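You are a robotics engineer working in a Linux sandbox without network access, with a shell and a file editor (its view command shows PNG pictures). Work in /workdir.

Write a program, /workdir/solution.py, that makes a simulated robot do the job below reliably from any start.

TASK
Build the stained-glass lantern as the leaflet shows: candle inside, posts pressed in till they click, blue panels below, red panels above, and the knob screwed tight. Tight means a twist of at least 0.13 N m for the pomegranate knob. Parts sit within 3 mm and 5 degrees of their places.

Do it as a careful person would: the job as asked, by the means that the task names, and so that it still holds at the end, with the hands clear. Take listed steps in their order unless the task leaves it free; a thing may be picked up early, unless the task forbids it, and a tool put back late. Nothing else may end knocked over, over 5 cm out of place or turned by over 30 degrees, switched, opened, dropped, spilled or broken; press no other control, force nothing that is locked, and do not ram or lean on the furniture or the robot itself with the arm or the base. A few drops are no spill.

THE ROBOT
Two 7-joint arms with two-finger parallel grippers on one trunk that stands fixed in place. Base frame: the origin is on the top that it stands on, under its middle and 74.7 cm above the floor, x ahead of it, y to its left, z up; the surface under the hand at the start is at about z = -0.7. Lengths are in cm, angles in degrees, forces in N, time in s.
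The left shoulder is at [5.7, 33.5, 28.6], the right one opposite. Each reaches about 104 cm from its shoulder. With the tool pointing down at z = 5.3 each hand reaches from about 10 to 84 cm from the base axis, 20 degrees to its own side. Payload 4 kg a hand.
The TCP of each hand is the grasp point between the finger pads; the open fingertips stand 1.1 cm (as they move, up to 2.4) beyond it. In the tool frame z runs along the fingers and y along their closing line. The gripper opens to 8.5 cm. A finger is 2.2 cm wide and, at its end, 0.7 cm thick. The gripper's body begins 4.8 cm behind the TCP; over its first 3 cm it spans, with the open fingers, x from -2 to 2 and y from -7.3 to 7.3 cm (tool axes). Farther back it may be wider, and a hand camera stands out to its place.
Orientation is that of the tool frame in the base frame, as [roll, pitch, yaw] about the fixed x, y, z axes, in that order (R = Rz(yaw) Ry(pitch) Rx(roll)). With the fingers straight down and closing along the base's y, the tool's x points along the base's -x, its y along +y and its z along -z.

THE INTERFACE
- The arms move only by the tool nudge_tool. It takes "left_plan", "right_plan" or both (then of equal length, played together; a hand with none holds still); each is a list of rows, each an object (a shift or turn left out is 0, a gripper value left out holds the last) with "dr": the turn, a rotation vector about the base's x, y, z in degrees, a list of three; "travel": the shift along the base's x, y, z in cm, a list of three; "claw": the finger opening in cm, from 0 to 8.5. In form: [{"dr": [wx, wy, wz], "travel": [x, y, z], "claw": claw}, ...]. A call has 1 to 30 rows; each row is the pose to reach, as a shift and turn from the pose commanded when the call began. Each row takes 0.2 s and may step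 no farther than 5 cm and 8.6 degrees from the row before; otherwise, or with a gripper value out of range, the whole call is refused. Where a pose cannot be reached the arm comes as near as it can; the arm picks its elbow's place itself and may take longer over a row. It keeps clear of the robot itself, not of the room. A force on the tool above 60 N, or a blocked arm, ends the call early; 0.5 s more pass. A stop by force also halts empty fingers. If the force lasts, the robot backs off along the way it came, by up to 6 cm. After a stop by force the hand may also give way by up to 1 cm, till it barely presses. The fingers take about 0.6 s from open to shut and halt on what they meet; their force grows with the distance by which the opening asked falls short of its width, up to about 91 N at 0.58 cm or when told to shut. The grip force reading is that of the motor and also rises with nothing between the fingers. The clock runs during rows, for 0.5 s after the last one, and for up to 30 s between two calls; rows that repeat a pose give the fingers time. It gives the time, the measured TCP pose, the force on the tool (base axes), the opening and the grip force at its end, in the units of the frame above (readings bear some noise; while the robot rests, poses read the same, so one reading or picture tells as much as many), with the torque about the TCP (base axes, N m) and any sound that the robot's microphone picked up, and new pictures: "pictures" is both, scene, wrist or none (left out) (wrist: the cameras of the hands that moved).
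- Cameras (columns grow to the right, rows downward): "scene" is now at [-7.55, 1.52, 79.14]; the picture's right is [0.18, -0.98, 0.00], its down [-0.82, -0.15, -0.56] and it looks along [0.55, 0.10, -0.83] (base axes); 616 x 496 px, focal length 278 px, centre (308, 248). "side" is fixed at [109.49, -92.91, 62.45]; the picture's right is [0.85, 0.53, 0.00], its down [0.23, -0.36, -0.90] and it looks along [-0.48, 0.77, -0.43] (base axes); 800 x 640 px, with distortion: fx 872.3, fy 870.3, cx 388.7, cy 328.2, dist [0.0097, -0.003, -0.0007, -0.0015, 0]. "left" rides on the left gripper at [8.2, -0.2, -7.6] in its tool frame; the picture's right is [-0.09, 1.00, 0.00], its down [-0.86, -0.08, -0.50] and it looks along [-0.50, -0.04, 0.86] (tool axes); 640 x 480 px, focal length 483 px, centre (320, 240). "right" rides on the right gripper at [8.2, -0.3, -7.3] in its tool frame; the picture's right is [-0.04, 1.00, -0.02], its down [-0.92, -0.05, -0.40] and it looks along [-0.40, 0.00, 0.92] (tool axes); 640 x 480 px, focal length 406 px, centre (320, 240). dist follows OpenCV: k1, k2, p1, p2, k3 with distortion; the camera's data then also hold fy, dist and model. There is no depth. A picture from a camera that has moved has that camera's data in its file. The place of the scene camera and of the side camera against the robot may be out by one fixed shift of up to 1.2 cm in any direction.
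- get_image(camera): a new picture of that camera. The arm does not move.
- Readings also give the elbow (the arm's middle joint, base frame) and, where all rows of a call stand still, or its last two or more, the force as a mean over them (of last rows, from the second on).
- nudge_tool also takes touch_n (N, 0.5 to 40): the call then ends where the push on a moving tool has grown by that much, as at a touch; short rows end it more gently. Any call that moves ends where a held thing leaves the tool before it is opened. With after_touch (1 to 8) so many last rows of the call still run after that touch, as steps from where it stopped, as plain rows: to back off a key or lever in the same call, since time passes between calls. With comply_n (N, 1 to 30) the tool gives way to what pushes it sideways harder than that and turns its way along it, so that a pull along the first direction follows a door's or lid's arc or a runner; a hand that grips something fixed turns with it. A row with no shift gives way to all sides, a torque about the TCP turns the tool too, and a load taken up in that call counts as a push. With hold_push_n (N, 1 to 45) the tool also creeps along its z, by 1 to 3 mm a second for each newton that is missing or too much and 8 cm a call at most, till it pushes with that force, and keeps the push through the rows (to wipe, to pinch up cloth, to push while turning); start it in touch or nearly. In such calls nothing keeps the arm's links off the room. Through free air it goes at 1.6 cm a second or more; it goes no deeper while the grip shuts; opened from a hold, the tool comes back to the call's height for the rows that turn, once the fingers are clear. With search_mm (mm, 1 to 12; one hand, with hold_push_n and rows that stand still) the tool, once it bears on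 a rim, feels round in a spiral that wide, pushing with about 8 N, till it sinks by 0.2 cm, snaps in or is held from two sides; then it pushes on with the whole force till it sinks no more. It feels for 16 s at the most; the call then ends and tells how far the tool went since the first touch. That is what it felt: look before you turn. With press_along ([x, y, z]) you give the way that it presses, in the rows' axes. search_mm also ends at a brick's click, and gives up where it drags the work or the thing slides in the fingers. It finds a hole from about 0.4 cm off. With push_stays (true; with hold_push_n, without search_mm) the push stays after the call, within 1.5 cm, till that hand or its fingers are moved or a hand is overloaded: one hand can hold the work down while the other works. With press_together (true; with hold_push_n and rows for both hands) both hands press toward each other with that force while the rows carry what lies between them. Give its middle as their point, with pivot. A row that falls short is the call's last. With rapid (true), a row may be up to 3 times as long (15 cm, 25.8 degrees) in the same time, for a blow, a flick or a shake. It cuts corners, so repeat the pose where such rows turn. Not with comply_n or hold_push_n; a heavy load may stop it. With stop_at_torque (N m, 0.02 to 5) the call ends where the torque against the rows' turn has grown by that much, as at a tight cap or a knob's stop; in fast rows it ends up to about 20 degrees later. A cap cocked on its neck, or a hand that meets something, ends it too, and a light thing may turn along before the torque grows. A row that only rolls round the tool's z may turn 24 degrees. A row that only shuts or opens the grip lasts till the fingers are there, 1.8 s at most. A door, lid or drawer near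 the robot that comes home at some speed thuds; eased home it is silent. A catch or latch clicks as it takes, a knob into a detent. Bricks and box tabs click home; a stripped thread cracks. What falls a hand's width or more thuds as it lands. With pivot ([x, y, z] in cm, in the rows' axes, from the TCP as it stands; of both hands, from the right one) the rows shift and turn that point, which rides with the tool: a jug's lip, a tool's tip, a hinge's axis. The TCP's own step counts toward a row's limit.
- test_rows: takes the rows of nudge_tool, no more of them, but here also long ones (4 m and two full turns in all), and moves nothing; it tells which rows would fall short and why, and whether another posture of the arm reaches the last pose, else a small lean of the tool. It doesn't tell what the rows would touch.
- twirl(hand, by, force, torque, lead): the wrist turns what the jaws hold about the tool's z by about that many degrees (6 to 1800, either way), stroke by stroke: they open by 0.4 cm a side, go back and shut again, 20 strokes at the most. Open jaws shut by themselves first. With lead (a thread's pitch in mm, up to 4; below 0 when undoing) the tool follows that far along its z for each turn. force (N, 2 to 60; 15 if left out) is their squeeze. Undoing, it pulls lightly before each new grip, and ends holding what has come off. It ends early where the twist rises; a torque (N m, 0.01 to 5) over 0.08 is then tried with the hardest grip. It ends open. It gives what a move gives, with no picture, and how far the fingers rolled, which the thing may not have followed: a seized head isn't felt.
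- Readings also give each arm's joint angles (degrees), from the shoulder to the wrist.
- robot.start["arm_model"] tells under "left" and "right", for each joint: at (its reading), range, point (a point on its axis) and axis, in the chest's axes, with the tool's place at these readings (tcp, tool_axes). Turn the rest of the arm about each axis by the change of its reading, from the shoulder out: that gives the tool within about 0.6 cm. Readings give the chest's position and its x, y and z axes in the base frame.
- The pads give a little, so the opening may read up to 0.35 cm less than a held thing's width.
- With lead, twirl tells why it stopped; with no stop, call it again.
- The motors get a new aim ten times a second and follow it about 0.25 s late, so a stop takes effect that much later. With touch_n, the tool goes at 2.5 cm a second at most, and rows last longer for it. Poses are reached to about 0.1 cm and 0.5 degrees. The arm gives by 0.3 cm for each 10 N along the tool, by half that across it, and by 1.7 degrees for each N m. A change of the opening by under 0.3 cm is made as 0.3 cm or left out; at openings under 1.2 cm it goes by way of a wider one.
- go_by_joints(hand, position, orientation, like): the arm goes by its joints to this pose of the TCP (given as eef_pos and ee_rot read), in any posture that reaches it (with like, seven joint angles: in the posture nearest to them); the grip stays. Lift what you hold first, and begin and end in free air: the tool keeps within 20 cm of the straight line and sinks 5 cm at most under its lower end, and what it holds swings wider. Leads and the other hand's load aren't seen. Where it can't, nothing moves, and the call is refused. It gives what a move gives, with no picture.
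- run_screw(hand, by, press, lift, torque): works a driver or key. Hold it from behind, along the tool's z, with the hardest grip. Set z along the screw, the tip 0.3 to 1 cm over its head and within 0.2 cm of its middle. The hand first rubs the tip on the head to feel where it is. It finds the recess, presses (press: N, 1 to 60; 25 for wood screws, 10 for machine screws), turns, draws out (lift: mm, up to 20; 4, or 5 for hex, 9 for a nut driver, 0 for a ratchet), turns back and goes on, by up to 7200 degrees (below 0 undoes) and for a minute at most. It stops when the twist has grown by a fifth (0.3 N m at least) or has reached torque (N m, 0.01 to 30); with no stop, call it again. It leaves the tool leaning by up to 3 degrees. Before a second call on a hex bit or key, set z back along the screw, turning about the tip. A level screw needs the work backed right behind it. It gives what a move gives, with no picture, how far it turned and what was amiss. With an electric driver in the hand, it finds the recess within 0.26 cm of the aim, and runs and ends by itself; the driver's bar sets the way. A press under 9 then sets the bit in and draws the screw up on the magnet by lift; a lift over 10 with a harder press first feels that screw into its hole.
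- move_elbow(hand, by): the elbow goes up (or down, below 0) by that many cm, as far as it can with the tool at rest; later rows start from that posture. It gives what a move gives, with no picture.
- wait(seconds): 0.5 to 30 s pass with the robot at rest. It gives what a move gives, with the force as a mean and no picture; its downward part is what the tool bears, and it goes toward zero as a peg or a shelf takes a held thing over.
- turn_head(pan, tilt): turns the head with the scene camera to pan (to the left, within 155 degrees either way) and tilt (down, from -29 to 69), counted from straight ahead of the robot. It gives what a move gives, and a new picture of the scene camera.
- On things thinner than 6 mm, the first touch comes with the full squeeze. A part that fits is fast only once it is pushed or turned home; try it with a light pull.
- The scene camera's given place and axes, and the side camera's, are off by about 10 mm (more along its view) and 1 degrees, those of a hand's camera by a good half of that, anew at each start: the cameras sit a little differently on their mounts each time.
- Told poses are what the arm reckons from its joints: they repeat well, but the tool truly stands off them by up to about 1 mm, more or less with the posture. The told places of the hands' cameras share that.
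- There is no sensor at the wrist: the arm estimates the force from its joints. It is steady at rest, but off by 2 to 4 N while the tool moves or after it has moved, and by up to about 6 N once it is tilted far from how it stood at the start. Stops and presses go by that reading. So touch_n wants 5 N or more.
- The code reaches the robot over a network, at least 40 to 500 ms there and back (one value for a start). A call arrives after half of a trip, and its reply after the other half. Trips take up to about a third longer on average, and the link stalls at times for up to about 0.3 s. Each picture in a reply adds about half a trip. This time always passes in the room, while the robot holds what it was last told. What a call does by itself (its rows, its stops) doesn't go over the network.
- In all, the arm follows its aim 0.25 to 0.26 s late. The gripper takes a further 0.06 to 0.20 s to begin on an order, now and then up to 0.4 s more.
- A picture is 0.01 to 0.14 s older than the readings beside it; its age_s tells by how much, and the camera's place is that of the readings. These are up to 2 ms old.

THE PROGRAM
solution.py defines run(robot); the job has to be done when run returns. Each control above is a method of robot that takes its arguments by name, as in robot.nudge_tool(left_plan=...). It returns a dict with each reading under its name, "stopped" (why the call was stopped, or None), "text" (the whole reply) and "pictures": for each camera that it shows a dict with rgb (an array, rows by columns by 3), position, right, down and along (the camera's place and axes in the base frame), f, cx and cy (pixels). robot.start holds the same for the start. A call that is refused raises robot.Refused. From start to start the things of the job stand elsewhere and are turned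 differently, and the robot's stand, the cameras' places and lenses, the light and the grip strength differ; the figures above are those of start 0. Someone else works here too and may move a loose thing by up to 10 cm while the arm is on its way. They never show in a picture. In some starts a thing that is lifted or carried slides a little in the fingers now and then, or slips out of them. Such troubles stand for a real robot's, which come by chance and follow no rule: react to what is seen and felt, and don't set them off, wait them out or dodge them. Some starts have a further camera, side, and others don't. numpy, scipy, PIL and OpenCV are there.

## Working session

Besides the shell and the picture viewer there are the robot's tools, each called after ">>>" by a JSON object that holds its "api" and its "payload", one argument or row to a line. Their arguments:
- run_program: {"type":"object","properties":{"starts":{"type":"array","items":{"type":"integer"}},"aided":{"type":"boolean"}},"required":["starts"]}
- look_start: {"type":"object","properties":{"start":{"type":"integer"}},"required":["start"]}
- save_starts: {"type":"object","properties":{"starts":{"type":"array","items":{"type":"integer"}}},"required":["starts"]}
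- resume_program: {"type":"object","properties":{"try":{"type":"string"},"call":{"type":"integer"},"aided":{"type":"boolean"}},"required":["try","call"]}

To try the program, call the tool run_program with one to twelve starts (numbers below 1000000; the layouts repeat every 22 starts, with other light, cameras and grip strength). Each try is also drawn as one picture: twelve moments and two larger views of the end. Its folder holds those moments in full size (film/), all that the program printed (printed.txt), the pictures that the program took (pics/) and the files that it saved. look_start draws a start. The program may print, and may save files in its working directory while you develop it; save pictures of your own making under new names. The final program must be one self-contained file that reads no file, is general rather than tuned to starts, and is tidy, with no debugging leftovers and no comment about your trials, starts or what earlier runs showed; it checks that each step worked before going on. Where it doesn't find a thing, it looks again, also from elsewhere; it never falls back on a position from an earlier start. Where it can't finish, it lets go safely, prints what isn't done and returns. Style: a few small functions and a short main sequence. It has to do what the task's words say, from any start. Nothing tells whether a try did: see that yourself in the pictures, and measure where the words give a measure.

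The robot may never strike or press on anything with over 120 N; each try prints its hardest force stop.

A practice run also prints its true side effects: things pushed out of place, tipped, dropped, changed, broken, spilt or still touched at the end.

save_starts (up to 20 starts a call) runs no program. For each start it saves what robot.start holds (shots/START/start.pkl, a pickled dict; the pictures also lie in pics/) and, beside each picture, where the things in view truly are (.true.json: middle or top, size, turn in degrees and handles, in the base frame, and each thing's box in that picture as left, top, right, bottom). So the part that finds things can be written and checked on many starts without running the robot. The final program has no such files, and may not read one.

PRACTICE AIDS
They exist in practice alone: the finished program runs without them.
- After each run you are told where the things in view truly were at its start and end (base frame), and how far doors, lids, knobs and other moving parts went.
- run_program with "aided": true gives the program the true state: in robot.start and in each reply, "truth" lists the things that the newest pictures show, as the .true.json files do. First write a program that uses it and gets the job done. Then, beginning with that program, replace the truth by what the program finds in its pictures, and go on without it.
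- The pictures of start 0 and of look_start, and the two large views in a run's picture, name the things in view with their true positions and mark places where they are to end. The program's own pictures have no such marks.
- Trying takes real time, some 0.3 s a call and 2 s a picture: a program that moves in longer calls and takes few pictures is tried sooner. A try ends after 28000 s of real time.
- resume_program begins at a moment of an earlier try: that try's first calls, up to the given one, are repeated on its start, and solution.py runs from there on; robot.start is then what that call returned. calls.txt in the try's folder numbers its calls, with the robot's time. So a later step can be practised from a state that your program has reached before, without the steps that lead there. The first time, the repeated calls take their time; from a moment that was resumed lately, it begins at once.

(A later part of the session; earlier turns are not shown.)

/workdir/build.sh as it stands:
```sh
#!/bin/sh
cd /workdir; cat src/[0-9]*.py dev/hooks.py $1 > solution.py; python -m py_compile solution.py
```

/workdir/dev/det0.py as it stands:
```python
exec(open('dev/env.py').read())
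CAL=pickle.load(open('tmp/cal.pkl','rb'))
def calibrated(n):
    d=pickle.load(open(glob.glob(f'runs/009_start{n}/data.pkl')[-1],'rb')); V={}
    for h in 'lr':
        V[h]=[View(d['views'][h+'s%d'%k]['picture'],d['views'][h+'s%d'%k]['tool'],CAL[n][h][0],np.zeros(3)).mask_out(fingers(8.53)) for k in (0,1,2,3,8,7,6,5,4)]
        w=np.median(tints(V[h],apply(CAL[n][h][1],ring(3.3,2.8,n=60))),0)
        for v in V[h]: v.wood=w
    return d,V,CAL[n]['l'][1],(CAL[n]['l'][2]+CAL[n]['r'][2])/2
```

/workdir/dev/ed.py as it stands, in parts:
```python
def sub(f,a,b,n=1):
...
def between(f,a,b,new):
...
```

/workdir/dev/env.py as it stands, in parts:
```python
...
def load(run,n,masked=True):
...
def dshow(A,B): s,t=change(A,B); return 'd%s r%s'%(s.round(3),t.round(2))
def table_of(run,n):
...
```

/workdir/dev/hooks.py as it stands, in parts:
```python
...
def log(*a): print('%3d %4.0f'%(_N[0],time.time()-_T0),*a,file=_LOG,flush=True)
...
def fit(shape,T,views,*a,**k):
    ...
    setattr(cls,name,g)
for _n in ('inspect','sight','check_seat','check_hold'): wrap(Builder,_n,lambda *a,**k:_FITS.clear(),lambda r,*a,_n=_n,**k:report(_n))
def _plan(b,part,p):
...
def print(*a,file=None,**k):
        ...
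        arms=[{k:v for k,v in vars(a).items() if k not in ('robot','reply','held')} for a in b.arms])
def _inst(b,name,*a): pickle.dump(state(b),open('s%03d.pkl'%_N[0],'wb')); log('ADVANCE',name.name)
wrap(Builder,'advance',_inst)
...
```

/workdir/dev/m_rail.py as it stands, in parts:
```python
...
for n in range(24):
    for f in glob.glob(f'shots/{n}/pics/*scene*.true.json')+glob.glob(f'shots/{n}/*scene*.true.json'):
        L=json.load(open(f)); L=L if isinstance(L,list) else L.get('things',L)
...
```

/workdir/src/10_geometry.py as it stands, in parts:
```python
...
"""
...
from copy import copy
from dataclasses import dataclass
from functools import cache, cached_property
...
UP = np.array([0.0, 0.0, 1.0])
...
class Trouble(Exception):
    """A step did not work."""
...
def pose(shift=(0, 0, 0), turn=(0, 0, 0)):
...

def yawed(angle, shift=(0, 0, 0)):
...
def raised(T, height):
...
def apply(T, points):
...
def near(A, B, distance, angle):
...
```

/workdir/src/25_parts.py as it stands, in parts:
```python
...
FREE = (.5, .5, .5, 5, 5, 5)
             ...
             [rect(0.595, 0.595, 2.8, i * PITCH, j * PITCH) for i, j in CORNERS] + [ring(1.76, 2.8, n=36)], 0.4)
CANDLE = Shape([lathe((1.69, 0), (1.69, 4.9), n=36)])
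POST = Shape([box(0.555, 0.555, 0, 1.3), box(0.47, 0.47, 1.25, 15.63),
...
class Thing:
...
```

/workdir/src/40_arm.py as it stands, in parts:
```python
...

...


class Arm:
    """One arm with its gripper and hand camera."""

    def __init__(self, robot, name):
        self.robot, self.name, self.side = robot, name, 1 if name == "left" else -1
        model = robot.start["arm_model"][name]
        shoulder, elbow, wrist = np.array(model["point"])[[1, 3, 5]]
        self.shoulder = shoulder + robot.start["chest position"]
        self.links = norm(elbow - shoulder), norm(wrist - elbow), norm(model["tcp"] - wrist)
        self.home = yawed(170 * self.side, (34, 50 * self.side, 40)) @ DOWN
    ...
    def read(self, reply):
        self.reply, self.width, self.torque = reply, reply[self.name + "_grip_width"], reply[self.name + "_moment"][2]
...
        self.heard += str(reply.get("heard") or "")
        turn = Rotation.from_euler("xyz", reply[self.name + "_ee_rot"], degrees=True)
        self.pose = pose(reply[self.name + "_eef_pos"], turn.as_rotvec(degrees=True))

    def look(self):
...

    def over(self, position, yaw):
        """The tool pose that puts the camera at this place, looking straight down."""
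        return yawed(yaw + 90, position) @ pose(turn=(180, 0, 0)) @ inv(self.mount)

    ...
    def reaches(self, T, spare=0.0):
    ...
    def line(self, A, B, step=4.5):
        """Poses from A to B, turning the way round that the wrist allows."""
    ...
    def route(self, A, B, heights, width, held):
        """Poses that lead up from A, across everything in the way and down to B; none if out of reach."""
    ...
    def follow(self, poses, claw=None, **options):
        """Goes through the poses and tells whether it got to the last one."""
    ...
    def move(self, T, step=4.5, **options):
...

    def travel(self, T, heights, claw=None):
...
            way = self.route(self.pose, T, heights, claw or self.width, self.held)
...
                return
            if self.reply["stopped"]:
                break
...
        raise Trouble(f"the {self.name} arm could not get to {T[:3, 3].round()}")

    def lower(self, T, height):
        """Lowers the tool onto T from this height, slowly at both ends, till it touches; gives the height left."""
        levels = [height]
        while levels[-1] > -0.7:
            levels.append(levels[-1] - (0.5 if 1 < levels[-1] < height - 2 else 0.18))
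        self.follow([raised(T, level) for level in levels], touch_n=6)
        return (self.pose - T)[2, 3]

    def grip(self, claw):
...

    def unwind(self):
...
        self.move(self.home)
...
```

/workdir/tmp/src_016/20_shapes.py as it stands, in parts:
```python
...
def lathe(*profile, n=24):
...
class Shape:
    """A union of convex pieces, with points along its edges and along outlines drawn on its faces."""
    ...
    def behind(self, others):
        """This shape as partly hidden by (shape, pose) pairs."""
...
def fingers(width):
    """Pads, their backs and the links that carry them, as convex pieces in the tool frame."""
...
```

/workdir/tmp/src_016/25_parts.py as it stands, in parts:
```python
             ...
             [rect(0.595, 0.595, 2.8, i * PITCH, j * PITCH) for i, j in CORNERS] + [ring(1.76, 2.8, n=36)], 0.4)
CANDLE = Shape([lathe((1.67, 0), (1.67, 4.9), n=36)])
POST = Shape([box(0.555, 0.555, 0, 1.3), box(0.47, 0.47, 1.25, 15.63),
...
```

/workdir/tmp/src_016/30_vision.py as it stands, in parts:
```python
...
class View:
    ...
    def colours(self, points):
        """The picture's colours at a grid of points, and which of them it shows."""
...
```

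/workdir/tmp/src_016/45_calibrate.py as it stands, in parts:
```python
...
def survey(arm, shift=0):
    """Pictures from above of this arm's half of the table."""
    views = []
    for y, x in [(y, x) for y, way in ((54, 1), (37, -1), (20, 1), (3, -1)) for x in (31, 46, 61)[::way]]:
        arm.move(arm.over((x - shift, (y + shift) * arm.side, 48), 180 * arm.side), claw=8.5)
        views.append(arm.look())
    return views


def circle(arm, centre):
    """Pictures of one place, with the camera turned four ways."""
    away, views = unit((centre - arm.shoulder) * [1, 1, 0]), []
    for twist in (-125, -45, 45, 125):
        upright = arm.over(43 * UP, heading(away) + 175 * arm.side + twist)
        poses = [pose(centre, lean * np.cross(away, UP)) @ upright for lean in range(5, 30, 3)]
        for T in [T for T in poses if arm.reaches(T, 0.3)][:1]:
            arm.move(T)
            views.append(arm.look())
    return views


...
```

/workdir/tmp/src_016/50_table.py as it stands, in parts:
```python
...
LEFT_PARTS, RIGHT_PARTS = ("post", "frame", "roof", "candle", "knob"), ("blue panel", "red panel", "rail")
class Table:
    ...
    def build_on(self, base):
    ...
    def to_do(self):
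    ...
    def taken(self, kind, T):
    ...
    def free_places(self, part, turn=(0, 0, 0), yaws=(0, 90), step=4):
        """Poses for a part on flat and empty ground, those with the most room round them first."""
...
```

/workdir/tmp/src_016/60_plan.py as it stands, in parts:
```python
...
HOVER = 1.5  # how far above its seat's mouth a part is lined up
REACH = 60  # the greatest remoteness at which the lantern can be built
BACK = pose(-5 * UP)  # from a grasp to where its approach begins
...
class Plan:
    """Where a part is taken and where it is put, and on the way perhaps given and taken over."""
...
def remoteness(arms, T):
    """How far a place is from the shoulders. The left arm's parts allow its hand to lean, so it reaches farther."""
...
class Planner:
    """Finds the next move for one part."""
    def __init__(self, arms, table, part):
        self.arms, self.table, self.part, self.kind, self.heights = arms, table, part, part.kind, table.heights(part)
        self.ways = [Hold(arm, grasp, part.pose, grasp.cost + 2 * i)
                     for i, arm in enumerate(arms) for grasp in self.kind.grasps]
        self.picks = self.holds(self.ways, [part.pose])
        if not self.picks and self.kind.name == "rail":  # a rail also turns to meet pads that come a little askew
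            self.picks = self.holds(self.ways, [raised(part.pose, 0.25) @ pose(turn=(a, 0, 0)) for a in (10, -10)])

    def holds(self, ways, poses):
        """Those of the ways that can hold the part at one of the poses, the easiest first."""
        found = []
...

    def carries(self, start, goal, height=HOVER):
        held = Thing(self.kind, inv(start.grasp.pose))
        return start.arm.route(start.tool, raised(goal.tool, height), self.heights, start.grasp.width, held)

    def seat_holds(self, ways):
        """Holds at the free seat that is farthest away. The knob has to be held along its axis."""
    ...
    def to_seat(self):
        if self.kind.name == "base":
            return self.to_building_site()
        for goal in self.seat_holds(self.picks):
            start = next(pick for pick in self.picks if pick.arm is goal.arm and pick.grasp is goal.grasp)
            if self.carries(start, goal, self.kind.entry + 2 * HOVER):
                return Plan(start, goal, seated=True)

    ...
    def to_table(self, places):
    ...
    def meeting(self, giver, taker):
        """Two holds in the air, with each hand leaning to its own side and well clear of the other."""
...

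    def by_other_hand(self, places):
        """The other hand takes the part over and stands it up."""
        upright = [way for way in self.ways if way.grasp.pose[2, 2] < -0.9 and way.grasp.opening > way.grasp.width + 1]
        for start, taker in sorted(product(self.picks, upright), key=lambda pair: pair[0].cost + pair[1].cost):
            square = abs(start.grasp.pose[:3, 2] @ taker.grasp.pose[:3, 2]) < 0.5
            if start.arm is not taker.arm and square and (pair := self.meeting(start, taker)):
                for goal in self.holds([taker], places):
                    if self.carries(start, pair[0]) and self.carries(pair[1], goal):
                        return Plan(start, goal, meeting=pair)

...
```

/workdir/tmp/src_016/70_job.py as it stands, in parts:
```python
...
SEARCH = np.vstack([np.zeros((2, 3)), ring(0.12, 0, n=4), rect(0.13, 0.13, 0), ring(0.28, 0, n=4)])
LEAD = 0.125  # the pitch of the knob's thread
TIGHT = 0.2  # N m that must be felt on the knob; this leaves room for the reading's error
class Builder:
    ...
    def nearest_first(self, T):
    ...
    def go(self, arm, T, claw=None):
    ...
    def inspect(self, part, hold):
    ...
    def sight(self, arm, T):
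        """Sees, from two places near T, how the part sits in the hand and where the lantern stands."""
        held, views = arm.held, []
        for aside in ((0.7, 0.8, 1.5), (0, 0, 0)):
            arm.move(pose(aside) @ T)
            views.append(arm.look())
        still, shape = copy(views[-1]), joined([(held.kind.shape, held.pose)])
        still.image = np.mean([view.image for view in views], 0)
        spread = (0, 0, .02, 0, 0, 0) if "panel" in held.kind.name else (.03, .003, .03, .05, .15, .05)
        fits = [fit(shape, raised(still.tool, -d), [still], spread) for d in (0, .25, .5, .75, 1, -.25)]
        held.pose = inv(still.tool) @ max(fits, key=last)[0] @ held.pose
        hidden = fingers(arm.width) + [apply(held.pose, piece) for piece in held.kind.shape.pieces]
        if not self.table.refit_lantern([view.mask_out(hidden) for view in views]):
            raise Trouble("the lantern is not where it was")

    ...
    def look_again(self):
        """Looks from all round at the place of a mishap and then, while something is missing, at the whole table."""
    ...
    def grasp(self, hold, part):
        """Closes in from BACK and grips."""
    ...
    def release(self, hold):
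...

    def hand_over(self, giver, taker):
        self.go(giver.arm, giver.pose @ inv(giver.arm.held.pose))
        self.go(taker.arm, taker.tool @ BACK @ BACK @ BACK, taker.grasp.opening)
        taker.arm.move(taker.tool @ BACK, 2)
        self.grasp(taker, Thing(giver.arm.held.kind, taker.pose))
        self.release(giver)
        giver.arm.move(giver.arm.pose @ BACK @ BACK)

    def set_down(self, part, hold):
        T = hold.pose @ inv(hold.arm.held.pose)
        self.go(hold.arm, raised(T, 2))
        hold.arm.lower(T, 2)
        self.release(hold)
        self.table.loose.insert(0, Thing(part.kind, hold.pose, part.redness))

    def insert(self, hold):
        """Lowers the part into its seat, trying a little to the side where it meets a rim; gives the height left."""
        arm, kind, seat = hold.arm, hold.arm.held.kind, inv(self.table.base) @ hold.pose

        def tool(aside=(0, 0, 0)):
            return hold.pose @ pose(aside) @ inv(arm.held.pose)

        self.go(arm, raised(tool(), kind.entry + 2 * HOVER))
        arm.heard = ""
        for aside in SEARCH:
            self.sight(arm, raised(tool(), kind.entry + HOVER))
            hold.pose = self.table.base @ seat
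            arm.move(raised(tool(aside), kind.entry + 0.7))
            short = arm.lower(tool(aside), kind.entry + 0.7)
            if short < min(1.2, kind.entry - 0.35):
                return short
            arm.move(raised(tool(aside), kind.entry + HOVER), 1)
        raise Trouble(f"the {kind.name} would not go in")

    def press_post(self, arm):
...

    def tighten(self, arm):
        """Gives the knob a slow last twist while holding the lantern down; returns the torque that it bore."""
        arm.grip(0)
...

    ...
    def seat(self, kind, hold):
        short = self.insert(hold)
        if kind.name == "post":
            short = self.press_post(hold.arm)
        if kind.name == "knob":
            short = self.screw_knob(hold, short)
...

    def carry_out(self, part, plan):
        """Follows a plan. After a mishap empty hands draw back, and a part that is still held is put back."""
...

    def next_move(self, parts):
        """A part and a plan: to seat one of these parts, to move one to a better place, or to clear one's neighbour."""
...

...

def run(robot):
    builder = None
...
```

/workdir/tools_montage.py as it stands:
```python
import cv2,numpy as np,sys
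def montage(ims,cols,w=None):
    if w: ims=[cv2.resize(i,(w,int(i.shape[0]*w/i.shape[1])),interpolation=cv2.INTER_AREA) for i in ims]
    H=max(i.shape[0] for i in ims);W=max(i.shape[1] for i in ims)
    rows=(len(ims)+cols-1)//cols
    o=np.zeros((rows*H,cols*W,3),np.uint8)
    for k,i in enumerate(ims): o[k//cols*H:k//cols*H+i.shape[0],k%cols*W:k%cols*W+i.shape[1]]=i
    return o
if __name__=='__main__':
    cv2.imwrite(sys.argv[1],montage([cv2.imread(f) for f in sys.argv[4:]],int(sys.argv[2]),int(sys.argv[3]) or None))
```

```bash
cd /workdir && cp -r src tmp/src_016 && cat > tmp/e.py <<'EOF'
import sys; sys.path.insert(0,'dev')
from ed import *
sub('src/10_geometry.py','from copy import copy\n','from contextlib import suppress\nfrom copy import copy\n')
sub('src/25_parts.py','lathe((1.67, 0), (1.67, 4.9)','lathe((1.69, 0), (1.69, 4.9)')
A='src/40_arm.py'
sub(A,'''class Arm:
''','''PLAIN_POSTURE = [-32, 1, 0, 89, 0, 90, 42]  # either arm's joint angles at home with the elbow up


class Arm:
''')
sub(A,'''        self.reply, self.width, self.torque = reply, reply[self.name + "_grip_width"], reply[self.name + "_moment"][2]
''','''        self.reply, self.width, self.torque = reply, reply[self.name + "_grip_width"], reply[self.name + "_moment"][2]
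        self.joints = reply[self.name + "_joint angles"]
''')
between(A,'    def travel(self','    def lower(self','''    def travel(self, T, heights, claw=None):
        """Goes over the things on the table to T. If its joints run out on the way, it unwinds and tries again."""
        for _ in range(2):
            way = self.route(self.pose, T, heights, claw or self.width, self.held)
            if way and self.follow(way + [T, T], claw):
                return
            if self.reply["stopped"]:
                break
            self.unwind()
        raise Trouble(f"the {self.name} arm could not get to {T[:3, 3].round()}")

''')
between(A,'    def unwind(self',None,'''    def unwind(self):
        """Rises, turns the wrist away from the end of its range, goes home and takes a plain posture there."""
        sense, high = self.side * np.sign(self.joints[6]), raised(self.pose, self.home[2, 3] - self.pose[2, 3])
        self.follow(self.line(self.pose, high) + [high @ yawed(-sense * a) for a in range(0, 81, 8)])
        self.move(self.home)
        if abs(self.joints[2]) > 25 and self.pose[2, 3] > self.home[2, 3] - 5:
            turn = Rotation.from_matrix(self.home[:3, :3]).as_euler("xyz", degrees=True)
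            with suppress(self.robot.Refused):
                self.read(self.robot.go_by_joints(hand=self.name, position=self.home[:3, 3].tolist(),
                                                  orientation=turn.tolist(), like=PLAIN_POSTURE))


''')
EOF
python tmp/e.py; sed -n 1,45p runs/016_start23/log.txt | cut -c1-250;  sed -n 8,30p runs/016_start30/log.txt | cut -c1-250
```

```text
 30   49     l  {} [47.43, -10.5, 32.2] F [0.9, 0.1, -1.0] w 8.52 0.1 
 71  201 stock 21 5 base [49.70 -15.71 -0.49] y26.3 t0.0 size 1.030
 71  201 ADVANCE base
 71  201 ADVANCE candle
 75  221   fit inspect 0.45 d[-0.19  0.08 -0.  ] r[ 0.  -0.   0.4] [0.45 0.44 0.44]
 75  222   plan left candle SEAT grasp [0.88 0.00 4.99] y180.0 t30.0 open 5.5 from [45.93 4.40 0.26] y174.6 t0.0 to [49.77 -15.77 0.82] y116.1 t0.0
 77  225     l  {'touch_n': 7} [45.07, 4.48, 5.26] F [1.1, 0.3, 0.8] w 5.52 0.1 
 78  227     l  {} [45.06, 4.48, 5.27] F [0.9, -0.1, 1.4] w 3.43 84.5 
 82  235      true in hand [-0.2  -0.02  0.02] tilt 0
 84  237      true in hand [-0.15 -0.03  0.09] tilt 0
 84  237   fit sight 0.81 d[0.11 0.   0.08] r[-0.   0.1 -0. ] [0.68 0.67 0.66]
 84  237   fit sight 0.67 d[-0.04  0.13 -0.  ] r[-0.   0.   0.1] [0.67 0.67 0.67]
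 86  241     l  {'touch_n': 6} [49.26, -14.75, 6.74] F [1.3, 1.6, -0.5] w 3.43 84.5 stopped in row 12: touch
 86  241    left [0.03 0.02 0.89] of 2.3
 87  242     l  {} [49.24, -14.76, 6.87] F [1.8, 0.6, 0.4] w 5.47 0.1 
 92  248   TROUBLE in check_seat the candle does not sit in its place
 92  248   fit check_seat 0.70 d[ 0.01 -0.    0.85] r[-0.1 -0.1  0. ] 
 93  249     l  {} [53.79, -8.18, 12.74] F [1.5, 0.5, -0.2] w 5.52 0.1 
 94  250   TROUBLE in carry_out the candle does not sit in its place
 94  250   TROUBLE in advance the candle does not sit in its place
 94  250 PRINT Looking again: the candle does not sit in its place
107  277   review [97, 99, 101, 103, 105, 107] missing {'candle': 1} base [49.70 -15.70 -0.49] y26.1 t0.0 [('base', '[49.69 -15.70 -0.49] y26.1 t0.0')]
132  331   review [110, 112, 114, 116, 118, 120, 122, 124, 126, 128, 130, 132] missing {} base [49.70 -15.70 -0.49] y26.1 t0.0 [('candle', '[65.66 -35.37 2.31] y-2.1 t86.1')]
132  331 ADVANCE base
132  331 ADVANCE candle
136  352   fit inspect 0.72 d[ 0.08 -0.01  0.02] r[-0.   0.   0.2] [0.72 0.72 0.72]
136  354   plan right red panel RELAY grasp [0.00 0.00 4.03] y180.0 t0.0 open 1.3 from [62.17 -37.48 3.66] y-101.2 t0.0 to [34.00 12.00 2.91] y-90.0 t0.0
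138  359     r  {'touch_n': 7} [62.18, -37.48, 7.7] F [0.4, 0.1, 0.6] w 1.32 0.0 
139  360     r  {} [62.19, -37.48, 7.72] F [0.3, 0.0, 0.7] w 0.48 81.6 
142  369     r  {'touch_n': 6} [34.09, 12.11, 6.93] F [-0.6, 0.6, -1.2] w 0.48 81.5 stopped in row 16: touch
142  369    left [ 0.09  0.11 -0.05] of 2.0
143  370     r  {} [34.05, 12.04, 6.94] F [-0.2, 1.4, -1.2] w 1.27 0.8 
144  372 ADVANCE candle
148  381   fit inspect 0.80 d[ 0.09 -0.02  0.06] r[-0.  0. -0.] [0.8 0.8 0.8]
148  383   plan right red panel RELAY grasp [0.00 0.00 4.03] y180.0 t0.0 open 2.5 from [59.38 -36.28 3.66] y-92.6 t0.0 to [26.00 8.00 2.91] y-90.0 t0.0
150  387     r  {'touch_n': 7} [59.35, -36.3, 7.65] F [-0.1, -1.1, 3.6] w 2.47 0.1 
151  388     r  {} [59.35, -36.3, 7.65] F [-0.2, -1.1, 3.8] w 0.48 81.5 
154  398     r  {'touch_n': 6} [26.0, 8.01, 6.87] F [1.2, 0.5, 2.6] w 0.48 81.3 stopped in row 15: touch
154  398    left [ 0.    0.03 -0.04] of 2.0
155  399     r  {} [26.0, 8.01, 6.87] F [1.3, 0.7, 2.4] w 2.47 0.2 
156  400 ADVANCE candle
161  410   fit inspect 0.37 d[-0.17 -1.53 -0.27] r[-3.7 -0.5  1.8] [0.3  0.21 0.21]
161  411   TROUBLE in advance no candle is found where a hand can take it
161  411 PRINT Looking again: no candle is found where a hand can take it
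173  435   review [163, 165, 167, 169, 171, 173] missing {'candle': 1} base [49.68 -15.71 -0.49] y26.5 t0.0 [('base', '[49.68 -15.71 -0.49] y26.5 t0.0')]
 80  227    left [ 0.02 -0.1   0.01] of 2.0
 81  228     l  {} [41.89, 8.35, 3.14] F [-0.5, 0.8, 0.3] w 6.84 0.2 
 82  229 ADVANCE base
 82  229 ADVANCE candle
 86  234   fit inspect 0.54 d[ 0.04  0.01 -0.03] r[0.  0.  7.9] [0.5  0.49 0.49]
 86  235   plan left candle SEAT grasp [-0.31 0.00 5.01] y180.0 t10.0 open 5.5 from [30.62 24.87 -0.69] y160.3 t0.0 to [46.00 8.00 0.61] y144.5 t0.0
 88  238     l  {'touch_n': 7} [30.89, 24.74, 4.29] F [-0.5, 0.1, -0.4] w 5.52 0.0 
 89  239     l  {} [30.89, 24.74, 4.3] F [-0.6, 0.1, -0.3] w 3.43 32.2 
 93  245      true in hand [ 0.13  0.01 -0.04] tilt 0
 95  247      true in hand [ 0.1   0.01 -0.05] tilt 0
 95  247   fit sight 0.71 d[-0.02 -0.   -0.23] r[-0.  0.  0.] [0.45 0.35 0.34]
 95  247   fit sight 0.65 d[-0.1  -0.09 -0.  ] r[-0.   0.   0.1] [0.65 0.65 0.32]
 97  250     l  {'touch_n': 6} [46.4, 7.68, 6.66] F [0.5, -1.5, -1.7] w 3.43 31.8 stopped in row 9: touch
 97  250    left [ 0.09 -0.05  1.29] of 2.3
100  253      true in hand [ 0.14 -0.03 -0.28] tilt 0
102  255      true in hand [ 0.16 -0.03 -0.29] tilt 0
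102  255   TROUBLE in sight the lantern is not where it was
102  255   fit sight 0.56 d[-0.07 -0.   -0.27] r[ 0. -0. -0.] [0.34 0.31 0.29]
102  255   fit sight 0.17 d[-0.22  0.1   0.  ] r[-0.  -0.  -0.1] [0.17 0.14 0.11]
103  260   TROUBLE in carry_out the left arm could not get to [31. 25.  6.]
103  260   TROUBLE in advance the left arm could not get to [31. 25.  6.]
103  260 PRINT Looking again: the left arm could not get to [31. 25.  6.]
104  263 PRINT Stopped: the left arm could not get to [42.  2. 20.]
```

```bash
cd /workdir && cat > tmp/e.py <<'EOF'
import sys; sys.path.insert(0,'dev')
from ed import *
J='src/70_job.py'; P='src/60_plan.py'; A='src/40_arm.py'; C='src/45_calibrate.py'
sub(A,'''    def over(self''','''    def look_from(self, T, **options):
        self.move(T, **options)
        return self.look()

    def over(self''')
between(C,'    views = []\n    for y, x','def circle','''    places = [(x, y) for y, way in ((54, 1), (37, -1), (20, 1), (3, -1)) for x in (31, 46, 61)[::way]]
    return [arm.look_from(arm.over((x - shift, (y + shift) * arm.side, 48), 180), claw=8.5) for x, y in places]


''')
between(C,'        for T in [T for T in poses if arm.reaches(T, 0.3)][:1]:','    return views\n\n\ndef align','''        views += [arm.look_from(T) for T in [T for T in poses if arm.reaches(T, 0.3)][:1]]
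''')
sub(J,'LEAD = 0.125','''PUSHES = {"candle": (15, 28, 40), "post": (18, 28, 40, 40), "frame": (15, 28), "roof": (15, 28), "knob": ()}
LEAD = 0.125''')
sub(J,'''        held, views = arm.held, []
        for aside in ((0.7, 0.8, 1.5), (0, 0, 0)):
            arm.move(pose(aside) @ T)
            views.append(arm.look())
''','''        held, views = arm.held, [arm.look_from(pose(aside) @ T) for aside in ((0.7, 0.8, 1.5), (0, 0, 0))]
''')
between(J,'    def hand_over','    def set_down','''    def hand_over(self, giver, taker):
        kind, afar = giver.arm.held.kind, taker.tool @ pose(-15 * UP)
        self.go(giver.arm, giver.pose @ inv(giver.arm.held.pose))
        self.go(taker.arm, afar, 8.5)
        views = [taker.arm.look_from(afar @ pose((0, y, 0))) for y in (4, -4)]
        shape = kind.shape.behind([(Shape(fingers(giver.arm.width)), inv(taker.pose) @ giver.arm.pose)])
        taker.pose = max((fit(shape, raised(taker.pose, -d), views, (.2, .2, .2, 1, 1, 1)) for d in (0, 0.5)), key=last)[0]
        taker.arm.move(afar, claw=taker.grasp.opening)
        self.grasp(taker, Thing(kind, taker.pose))
        self.release(giver)
        giver.arm.move(giver.arm.pose @ BACK @ BACK)

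''')
between(J,'    def insert(self','    def tighten','''    def press(self, arm, T):
        """Pushes the held part toward T with growing force till it is home; gives the height left."""
        name = arm.held.kind.name
        for force in PUSHES.get(name, (12,)):
            if "snap" in arm.heard or name != "post" and (arm.pose - T)[2, 3] < 0.15:
                break
            arm.move(raised(arm.pose, -3.4), 0.15, touch_n=force)
        return (arm.pose - T)[2, 3]

    def insert(self, hold):
        """Lowers the part into its seat, trying a little to the side where it meets a rim; gives the height left."""
        arm, kind, seat = hold.arm, hold.arm.held.kind, inv(self.table.base) @ hold.pose
        inside = min(1.2, kind.entry - 0.35)

        def tool(aside=(0, 0, 0)):
            return hold.pose @ pose(aside) @ inv(arm.held.pose)

        self.go(arm, raised(tool(), kind.entry + 2 * HOVER))
        arm.heard = ""
        for aside in SEARCH:
            self.sight(arm, raised(tool(), kind.entry + HOVER))
            hold.pose = self.table.base @ seat
            arm.move(raised(tool(aside), kind.entry + 0.7))
            short = arm.lower(tool(aside), kind.entry + 0.7)
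            if short < inside or kind.name == "candle":  # the candle may be tight from its seat's very mouth
                short = self.press(arm, tool(aside))
            if short < inside and (kind.name != "post" or "snap" in arm.heard):
                return short
            arm.move(raised(tool(aside), kind.entry + HOVER), 1)
        raise Trouble(f"the {kind.name} would not go in")

''')
sub(J,'''        if kind.name == "post":
            short = self.press_post(hold.arm)
''','')
between(J,'    def next_move','def run(','''    def let_go(self):
        """Lowers whatever is still held onto what is under it."""
        for arm in self.arms:
            if arm.held:
                arm.held = None
                arm.move(raised(arm.pose, self.table.level - arm.pose[2, 3]), 0.5, touch_n=6)
                arm.grip(min(arm.width + 1.5, 8.5))
                arm.move(arm.pose @ BACK, 1.5)

    def next_move(self, parts):
        """A part and a plan: to seat one of these parts, to move one to a better place, or to clear one's neighbour."""
        planner = cache(lambda part: Planner(self.nearest_first(part.pose), self.table, part))
        neighbours = [other for distance, part, other in product((3, 7, 14), parts, self.table.loose)
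                      if other.kind.name != "post" and other not in parts and near(part.pose, other.pose, distance, 360)]
        methods = Planner.to_seat, Planner.to_seat_by_other_hand, Planner.to_better_place
        for method, part in [*product(methods, parts), *product([Planner.out_of_the_way], dict.fromkeys(neighbours))]:
            if plan := method(planner(part)):
                return part, plan
        raise Trouble(f"no {self.table.to_do()[0].name} is found where a hand can take it")

    def advance(self, kind):
        """Makes one move toward seating a part of this kind."""
        parts = [part for part in self.table.loose if part.kind is kind]
        if kind.name == "base" and parts and remoteness(self.arms, parts[0].pose) < REACH:
            return self.table.build_on(parts[0])
        part, plan = self.next_move(parts)
        for arm in self.arms:
            if abs(arm.joints[2]) > 50:  # the upper arm winds itself up little by little
                arm.unwind()
        self.spot = part.pose
        self.inspect(part, plan.start)
        self.carry_out(*self.next_move([part] if part in parts else parts))

    def build(self):
        mishaps, unsure = 0, False
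        for _ in range(60):
            try:
                if unsure:
                    self.look_again()
                if not self.table.to_do() or mishaps > 10:
                    break
                self.advance(self.table.to_do()[0])
                unsure = False
            except (Trouble, self.robot.Refused) as trouble:
                print("Looking again:", trouble)
                mishaps, unsure = mishaps + 1, mishaps < 10
                self.let_go()


''')
between(P,'    def by_other_hand',None,'''    def by_other_hand(self, goals, seated):
        """The other hand takes the part over and brings it to one of these goals."""
        for start, goal in sorted(product(self.picks, goals), key=lambda pair: pair[0].cost + pair[1].cost):
            square = abs(start.grasp.pose[:3, 2] @ goal.grasp.pose[:3, 2]) < 0.5
            if start.arm is not goal.arm and square and (pair := self.meeting(start, goal)):
                if self.carries(start, pair[0]) and self.carries(pair[1], goal, seated):
                    return Plan(start, goal, seated, pair)

    def to_seat_by_other_hand(self):
        return self.by_other_hand(self.seat_holds(self.takers), True)

    def to_better_place(self):
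        """Stands the part where it can be taken for its seat; failing that, lays it down in the open."""
        ways = self.seat_holds(self.ways)[:3] if self.picks and self.kind.name != "post" else []
        places = [T for T in self.table.free_places(self.part) if self.holds(ways, [T])][:60]
        return self.to_table(places) or self.by_other_hand(self.holds(self.takers, places[:12]), False) or self.lay_down()

    def lay_down(self):
        """Lays the part down with its top toward the robot."""
        return self.to_table(self.table.free_places(self.part, (90, 0, 0), (-120, -90, -60))[:60])

    def out_of_the_way(self):
        return self.to_table(self.table.free_places(self.part)[:60]) or self.lay_down()


''')
sub(P,'''    def carries(self, start, goal, height=HOVER):
        held = Thing(self.kind, inv(start.grasp.pose))
''','''    def carries(self, start, goal, seated=False):
        held, height = Thing(self.kind, inv(start.grasp.pose)), HOVER + seated * (self.kind.entry + HOVER)
''')
sub(P,'self.carries(start, goal, self.kind.entry + 2 * HOVER)','self.carries(start, goal, True)')
sub(P,'''for a in (10, -10)])
''','''for a in (10, -10)])
        self.takers = [way for way in self.ways if self.picks and self.kind.name in RIGHT_PARTS
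                       and way.grasp.opening > way.grasp.width + 1]
''')
sub(A,'''            if self.reply["stopped"]:
                break
            self.unwind()''','''            if way and self.reply["stopped"]:
                break
            self.unwind()''')
H='dev/hooks.py'
sub(H,"log('ADVANCE',name.name)","log('ADVANCE',name.name,*[np.round(a.joints).astype(int) for a in b.arms])")
sub(H,"('inspect','sight','check_seat','check_hold')","('inspect','sight','check_seat','hand_over')")
EOF
python tmp/e.py; cat dev/mock.py
```

```text
exec(open('dev/plan0.py').read().split('def simulate')[0])
OUT=[]
def follow(a,poses,claw=None,**o):
    for A,B in zip([a.pose]+poses,poses): assert near(A,B,5,8.6),'step'
    if not o and not all(a.reaches(T,-.6) for T in poses): OUT.append('!UNREACH'+show(poses[-1]))
    a.pose=poses[-1]; a.heard='snap'
    if claw is not None: a.width=claw or a.want
    return True
Arm.follow=follow; Arm.look=lambda a:None
def lower(a,T,h): a.pose=T; return 0
Arm.lower=lower
def refit(t,p,views,*a,**k):
    if len(views)<2 and a: OUT.append('!VIEWS%d'%len(views))
    return p.pose,1
Table.refit=refit
def sight(b,arm,T):
    for aside in ((0.7, 0.8, 1.5), (0, 0, 0)): arm.move(pose(aside) @ T)
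Builder.sight=sight; Builder.screw_knob=lambda *a:None
Builder.check_seat=lambda b,part,hold,short:(len(b.close_views(hold))<2 and OUT.append('!CHECK'),b.table.built.append(Thing(part.kind,inv(b.table.base)@part.pose)))
_g=Builder.grasp
def g(b,h,p): h.arm.want=h.grasp.width; _g(b,h,p)
Builder.grasp=g
_c=Builder.carry_out
def c(b,part,p):
    lean=np.degrees(np.arccos(-p.start.grasp.pose[2,2]))
    OUT.append(p.start.arm.name[0]+('%.0f'%lean if lean>1 else '') if p.seated else '%s(%s %s %s->%s)'%('HAND' if p.meeting else 'relay',p.start.arm.name[0],part.kind.name,part.pose[:2,3].round(),p.goal.pose[:2,3].round())); _c(b,part,p)
Builder.carry_out=c
def simulate(b):
    t=b.table; OUT.clear()
    for a in b.arms: a.pose=a.home
    for i in range(30):
        todo=[k for k in map(t.kinds.get,STEPS) if t.free_seats(k)]
        if not todo: break
        try: b.advance(todo[0])
        except Trouble as e: OUT.append('FAIL %s %s'%(todo[0].name,e)); break
        except RuntimeError: break
    return ' '.join(OUT)
if __name__=='__main__':
    for n in sys.argv[1:]:
        b,t=setup(int(n)); t0=time.time(); print(n,simulate(b),'%.0fs'%(time.time()-t0))
```

```bash
cd /workdir && export OMP_NUM_THREADS=1 OPENBLAS_NUM_THREADS=1 && cat > tmp/a.py <<'EOF'
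import sys; sys.path.insert(0,"dev")
from env import *
R='016_start24'; t=table_of(R,231); V=[load(R,n) for n in range(243,254,2)]
k=t.kinds['blue panel']; print(t.size,t.level)
P=[yawed(91,(47.2,-18,2.1))@pose(turn=(71,0,0)),yawed(89,(53.3,-18,2.2))@pose(turn=(86,0,0)),yawed(92,(58.5,-18.4,2.3))@pose(turn=(81,0,0)),yawed(88,(64.5,-18.1,2.2))@pose(turn=(90,0,0))]
ims=[];Q=[]
for T in P:
    sh=k.shape.behind([(k.shape,inv(T)@O) for O in P if O is not T])
    T2,s=fit(sh,T,V,FREE); print(dshow(T,T2),s, fit(k.shape,T,V,FREE)[1],t.taken(k,T2)); Q.append(T2)
pickle.dump(Q,open('tmp/shingle.pkl','wb'))
x,z=np.meshgrid(np.arange(-5,5,.0125),np.arange(-4,4,.0125))
for T,v in ((Q[0],V[3]),(Q[1],V[0])):
    g=np.dstack([x,0*x+.235,z])*t.size; im=np.ascontiguousarray(v.colours(apply(T,g))[0][:,:,::-1].clip(0,255).astype('u1'))
    for a in range(-4,5): cv2.line(im,(400+80*a,0),(400+80*a,25),(0,255,0)); cv2.line(im,(0,320+80*a),(25,320+80*a),(0,255,0))
    for a,b in((4.27,3.3),(3.35,2.6)): cv2.rectangle(im,(int(400-80*a),int(320-80*b)),(int(400+80*a),int(320+80*b)),(0,255,0))
    ims.append(im)
cv2.imwrite('/tmp/m.png',np.hstack(ims))
EOF
python tmp/a.py
```

```text
1.0013430459635129 0.0783231634899542
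d[-0.152  0.025 -0.098] r[ 0.69 -1.42 -0.21] 0.647058872089974 0.647058872089974 True
d[-0.171  0.038 -0.051] r[2.19 1.41 1.71] 0.5890531010701348 0.5023659814625242 True
d[-0.042  0.047 -0.143] r[1.89 1.09 0.16] 0.6214941719398946 0.4627285534170647 True
d[-0.042  0.143 -0.144] r[-1.39  2.17 -2.13] 0.6753901406035467 0.4023183261565678 True
```

View /tmp/m.png

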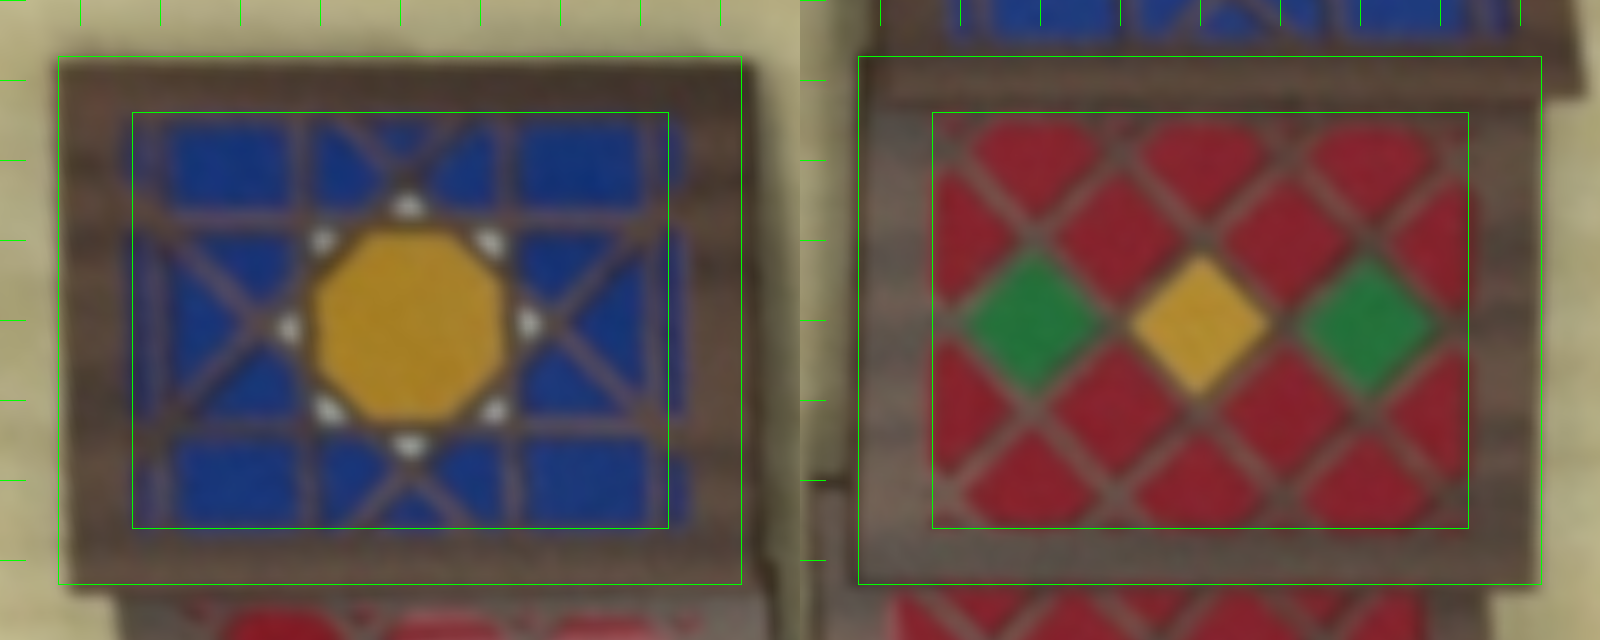

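```bash
cd /workdir && export OMP_NUM_THREADS=1 OPENBLAS_NUM_THREADS=1 && cat dev/det5.py dev/det7.py; sed -n 1,14p dev/plan0.py; ls runs | tr '\n' ' '; cat > tmp/a.py <<'EOF'
import sys,json; sys.path.insert(0,"dev")
from env import *
ims=[]
for n in range(24):
    fs=glob.glob(f'shots/{n}/pics/*side.true.json') or glob.glob(f'shots/{n}/pics/*right.true.json')
    if not fs: continue
    d=json.load(open(fs[0])); im=cv2.imread(fs[0].replace('.true.json','.png'))
    L=d if isinstance(d,list) else [v for v in d.values() if isinstance(v,list) and v and isinstance(v[0],dict)][0]
    b=np.array([x['box'] for x in L if 'panel' in x['name'] and x.get('box')])
    if len(b)<3: continue
    x0,y0=b[:,:2].min(0).astype(int).clip(0); x1,y1=b[:,2:].max(0).astype(int)
    ims.append(cv2.resize(im[y0:y1,x0:x1],(300,200),interpolation=cv2.INTER_CUBIC))
while len(ims)%5: ims.append(ims[0]*0)
cv2.imwrite('/tmp/m.png',np.vstack([np.hstack(ims[i:i+5]) for i in range(0,len(ims),5)]))
EOF
python tmp/a.py
```

```text
exec(open('dev/det0.py').read())
for n in (list(CAL)[int(sys.argv[1])::2] if int(sys.argv[1])<2 else [int(sys.argv[1])]):
    d,V,B,s=calibrated(n); t=time.time(); tb=Table(B,s,[]); left,right=V['l'],V['r']
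    tb.take_stock(left,right); t=time.time()-t
    bad=[]
    for x in d['truth'][1:]:
        e,p=min(((norm(x['centre'][:2]-p.pose[:2,3]),p) for p in tb.loose),key=lambda a:a[0])
        tilt=np.degrees(np.arccos(abs(p.pose[2,2])))
        if e>.3 or not all(w in x['name'] for w in p.kind.name.split()) or abs(tilt-x['tilt'])>3 or abs(p.points[:,2].min()-x['foot_top_z'][0])>.25: bad.append((x['name'],x['tilt'],p.kind.name,'%.2f'%e,round(tilt),'%.2f'%(p.points[:,2].min()-x['foot_top_z'][0])))
    print(n,len(tb.loose),[f.pose[:2,3].round(1).tolist() for f in tb.fixtures],'%.0fs'%t,bad or '')
    pickle.dump((B,s,[(t.kind.name,t.pose) for t in tb.loose],[(t.kind.name,t.pose) for t in tb.fixtures]),open(f'tmp/stock{n}.pkl','wb'))
exec(open('dev/det0.py').read())
_r=Table.refit; L=[]
def r(t,p,*a,**k):
    o=_r(t,p,*a,**k); L.append((p.kind.name.split()[-1],*o)); return o
Table.refit=r
for n in list(CAL)[int(sys.argv[1])::2]:
    d,V,B,s=calibrated(n); tb=Table(B,s,[]); L.clear(); tb.take_stock(V['l'],V['r']); out=[]
    for k in ('panel','rail','candle','frame','roof','post','knob'):
        tr=[x['centre'][:2] for x in d['truth'] if k in x['name']] or [p.pose[:2,3] for p in tb.loose if p.kind.name==k]
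        F=[(norm(tr-T[:2,3],axis=1),s) for kk,T,s in L if kk==k]
        out.append('%s %.2f/%.2f'%(k,min(max([s for e,s in F if e[i]<.6]+[0]) for i in range(len(tr))),max([s for e,s in F if e.min()>1.5]+[0])))
    print(n,*out)
exec(open('dev/env.py').read())
def setup(n):
    class Rb: start=pickle.load(open(f'runs/009_start{n}/data.pkl','rb'))['start']
    b=Builder.__new__(Builder); b.arms=[Arm(Rb,'left'),Arm(Rb,'right')]; B,s,loose,fix=pickle.load(open(f'tmp/stock{n}.pkl','rb')); t=b.table=Table(B,s,b.arms)
    t.loose+=[Thing(t.kinds[k],t.settled(t.kinds[k],T)) for k,T in loose if k!='base']; t.fixtures+=[Thing(t.kinds[k],T) for k,T in fix]; return b,t
def simulate(b):
    t=b.table; out=[]
    for kind in map(t.kinds.get,STEPS):
        for i in range(10):
            parts=[p for p in t.loose if p.kind is kind]
            if not parts or not t.free_seats(kind): break
            if kind.name=='base' and remoteness(b.arms,parts[0].pose)<REACH: t.build_on(parts[0]); continue
            t0=time.time()
            try: part,p=b.next_move(parts)
003_start0 004_start0 005_start0 006_start0 007_start0 008_start1 008_start14 009_start23 009_start24 009_start27 009_start28 009_start30 009_start32 009_start35 009_start36 009_start38 009_start39 009_start41 009_start43 010_start24 011_start24 011_start32 012_start32 012_start36 013_start35 013_start36 014_start36 015_start36 016_start23 016_start24 016_start30 016_start41 017_start23 
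```

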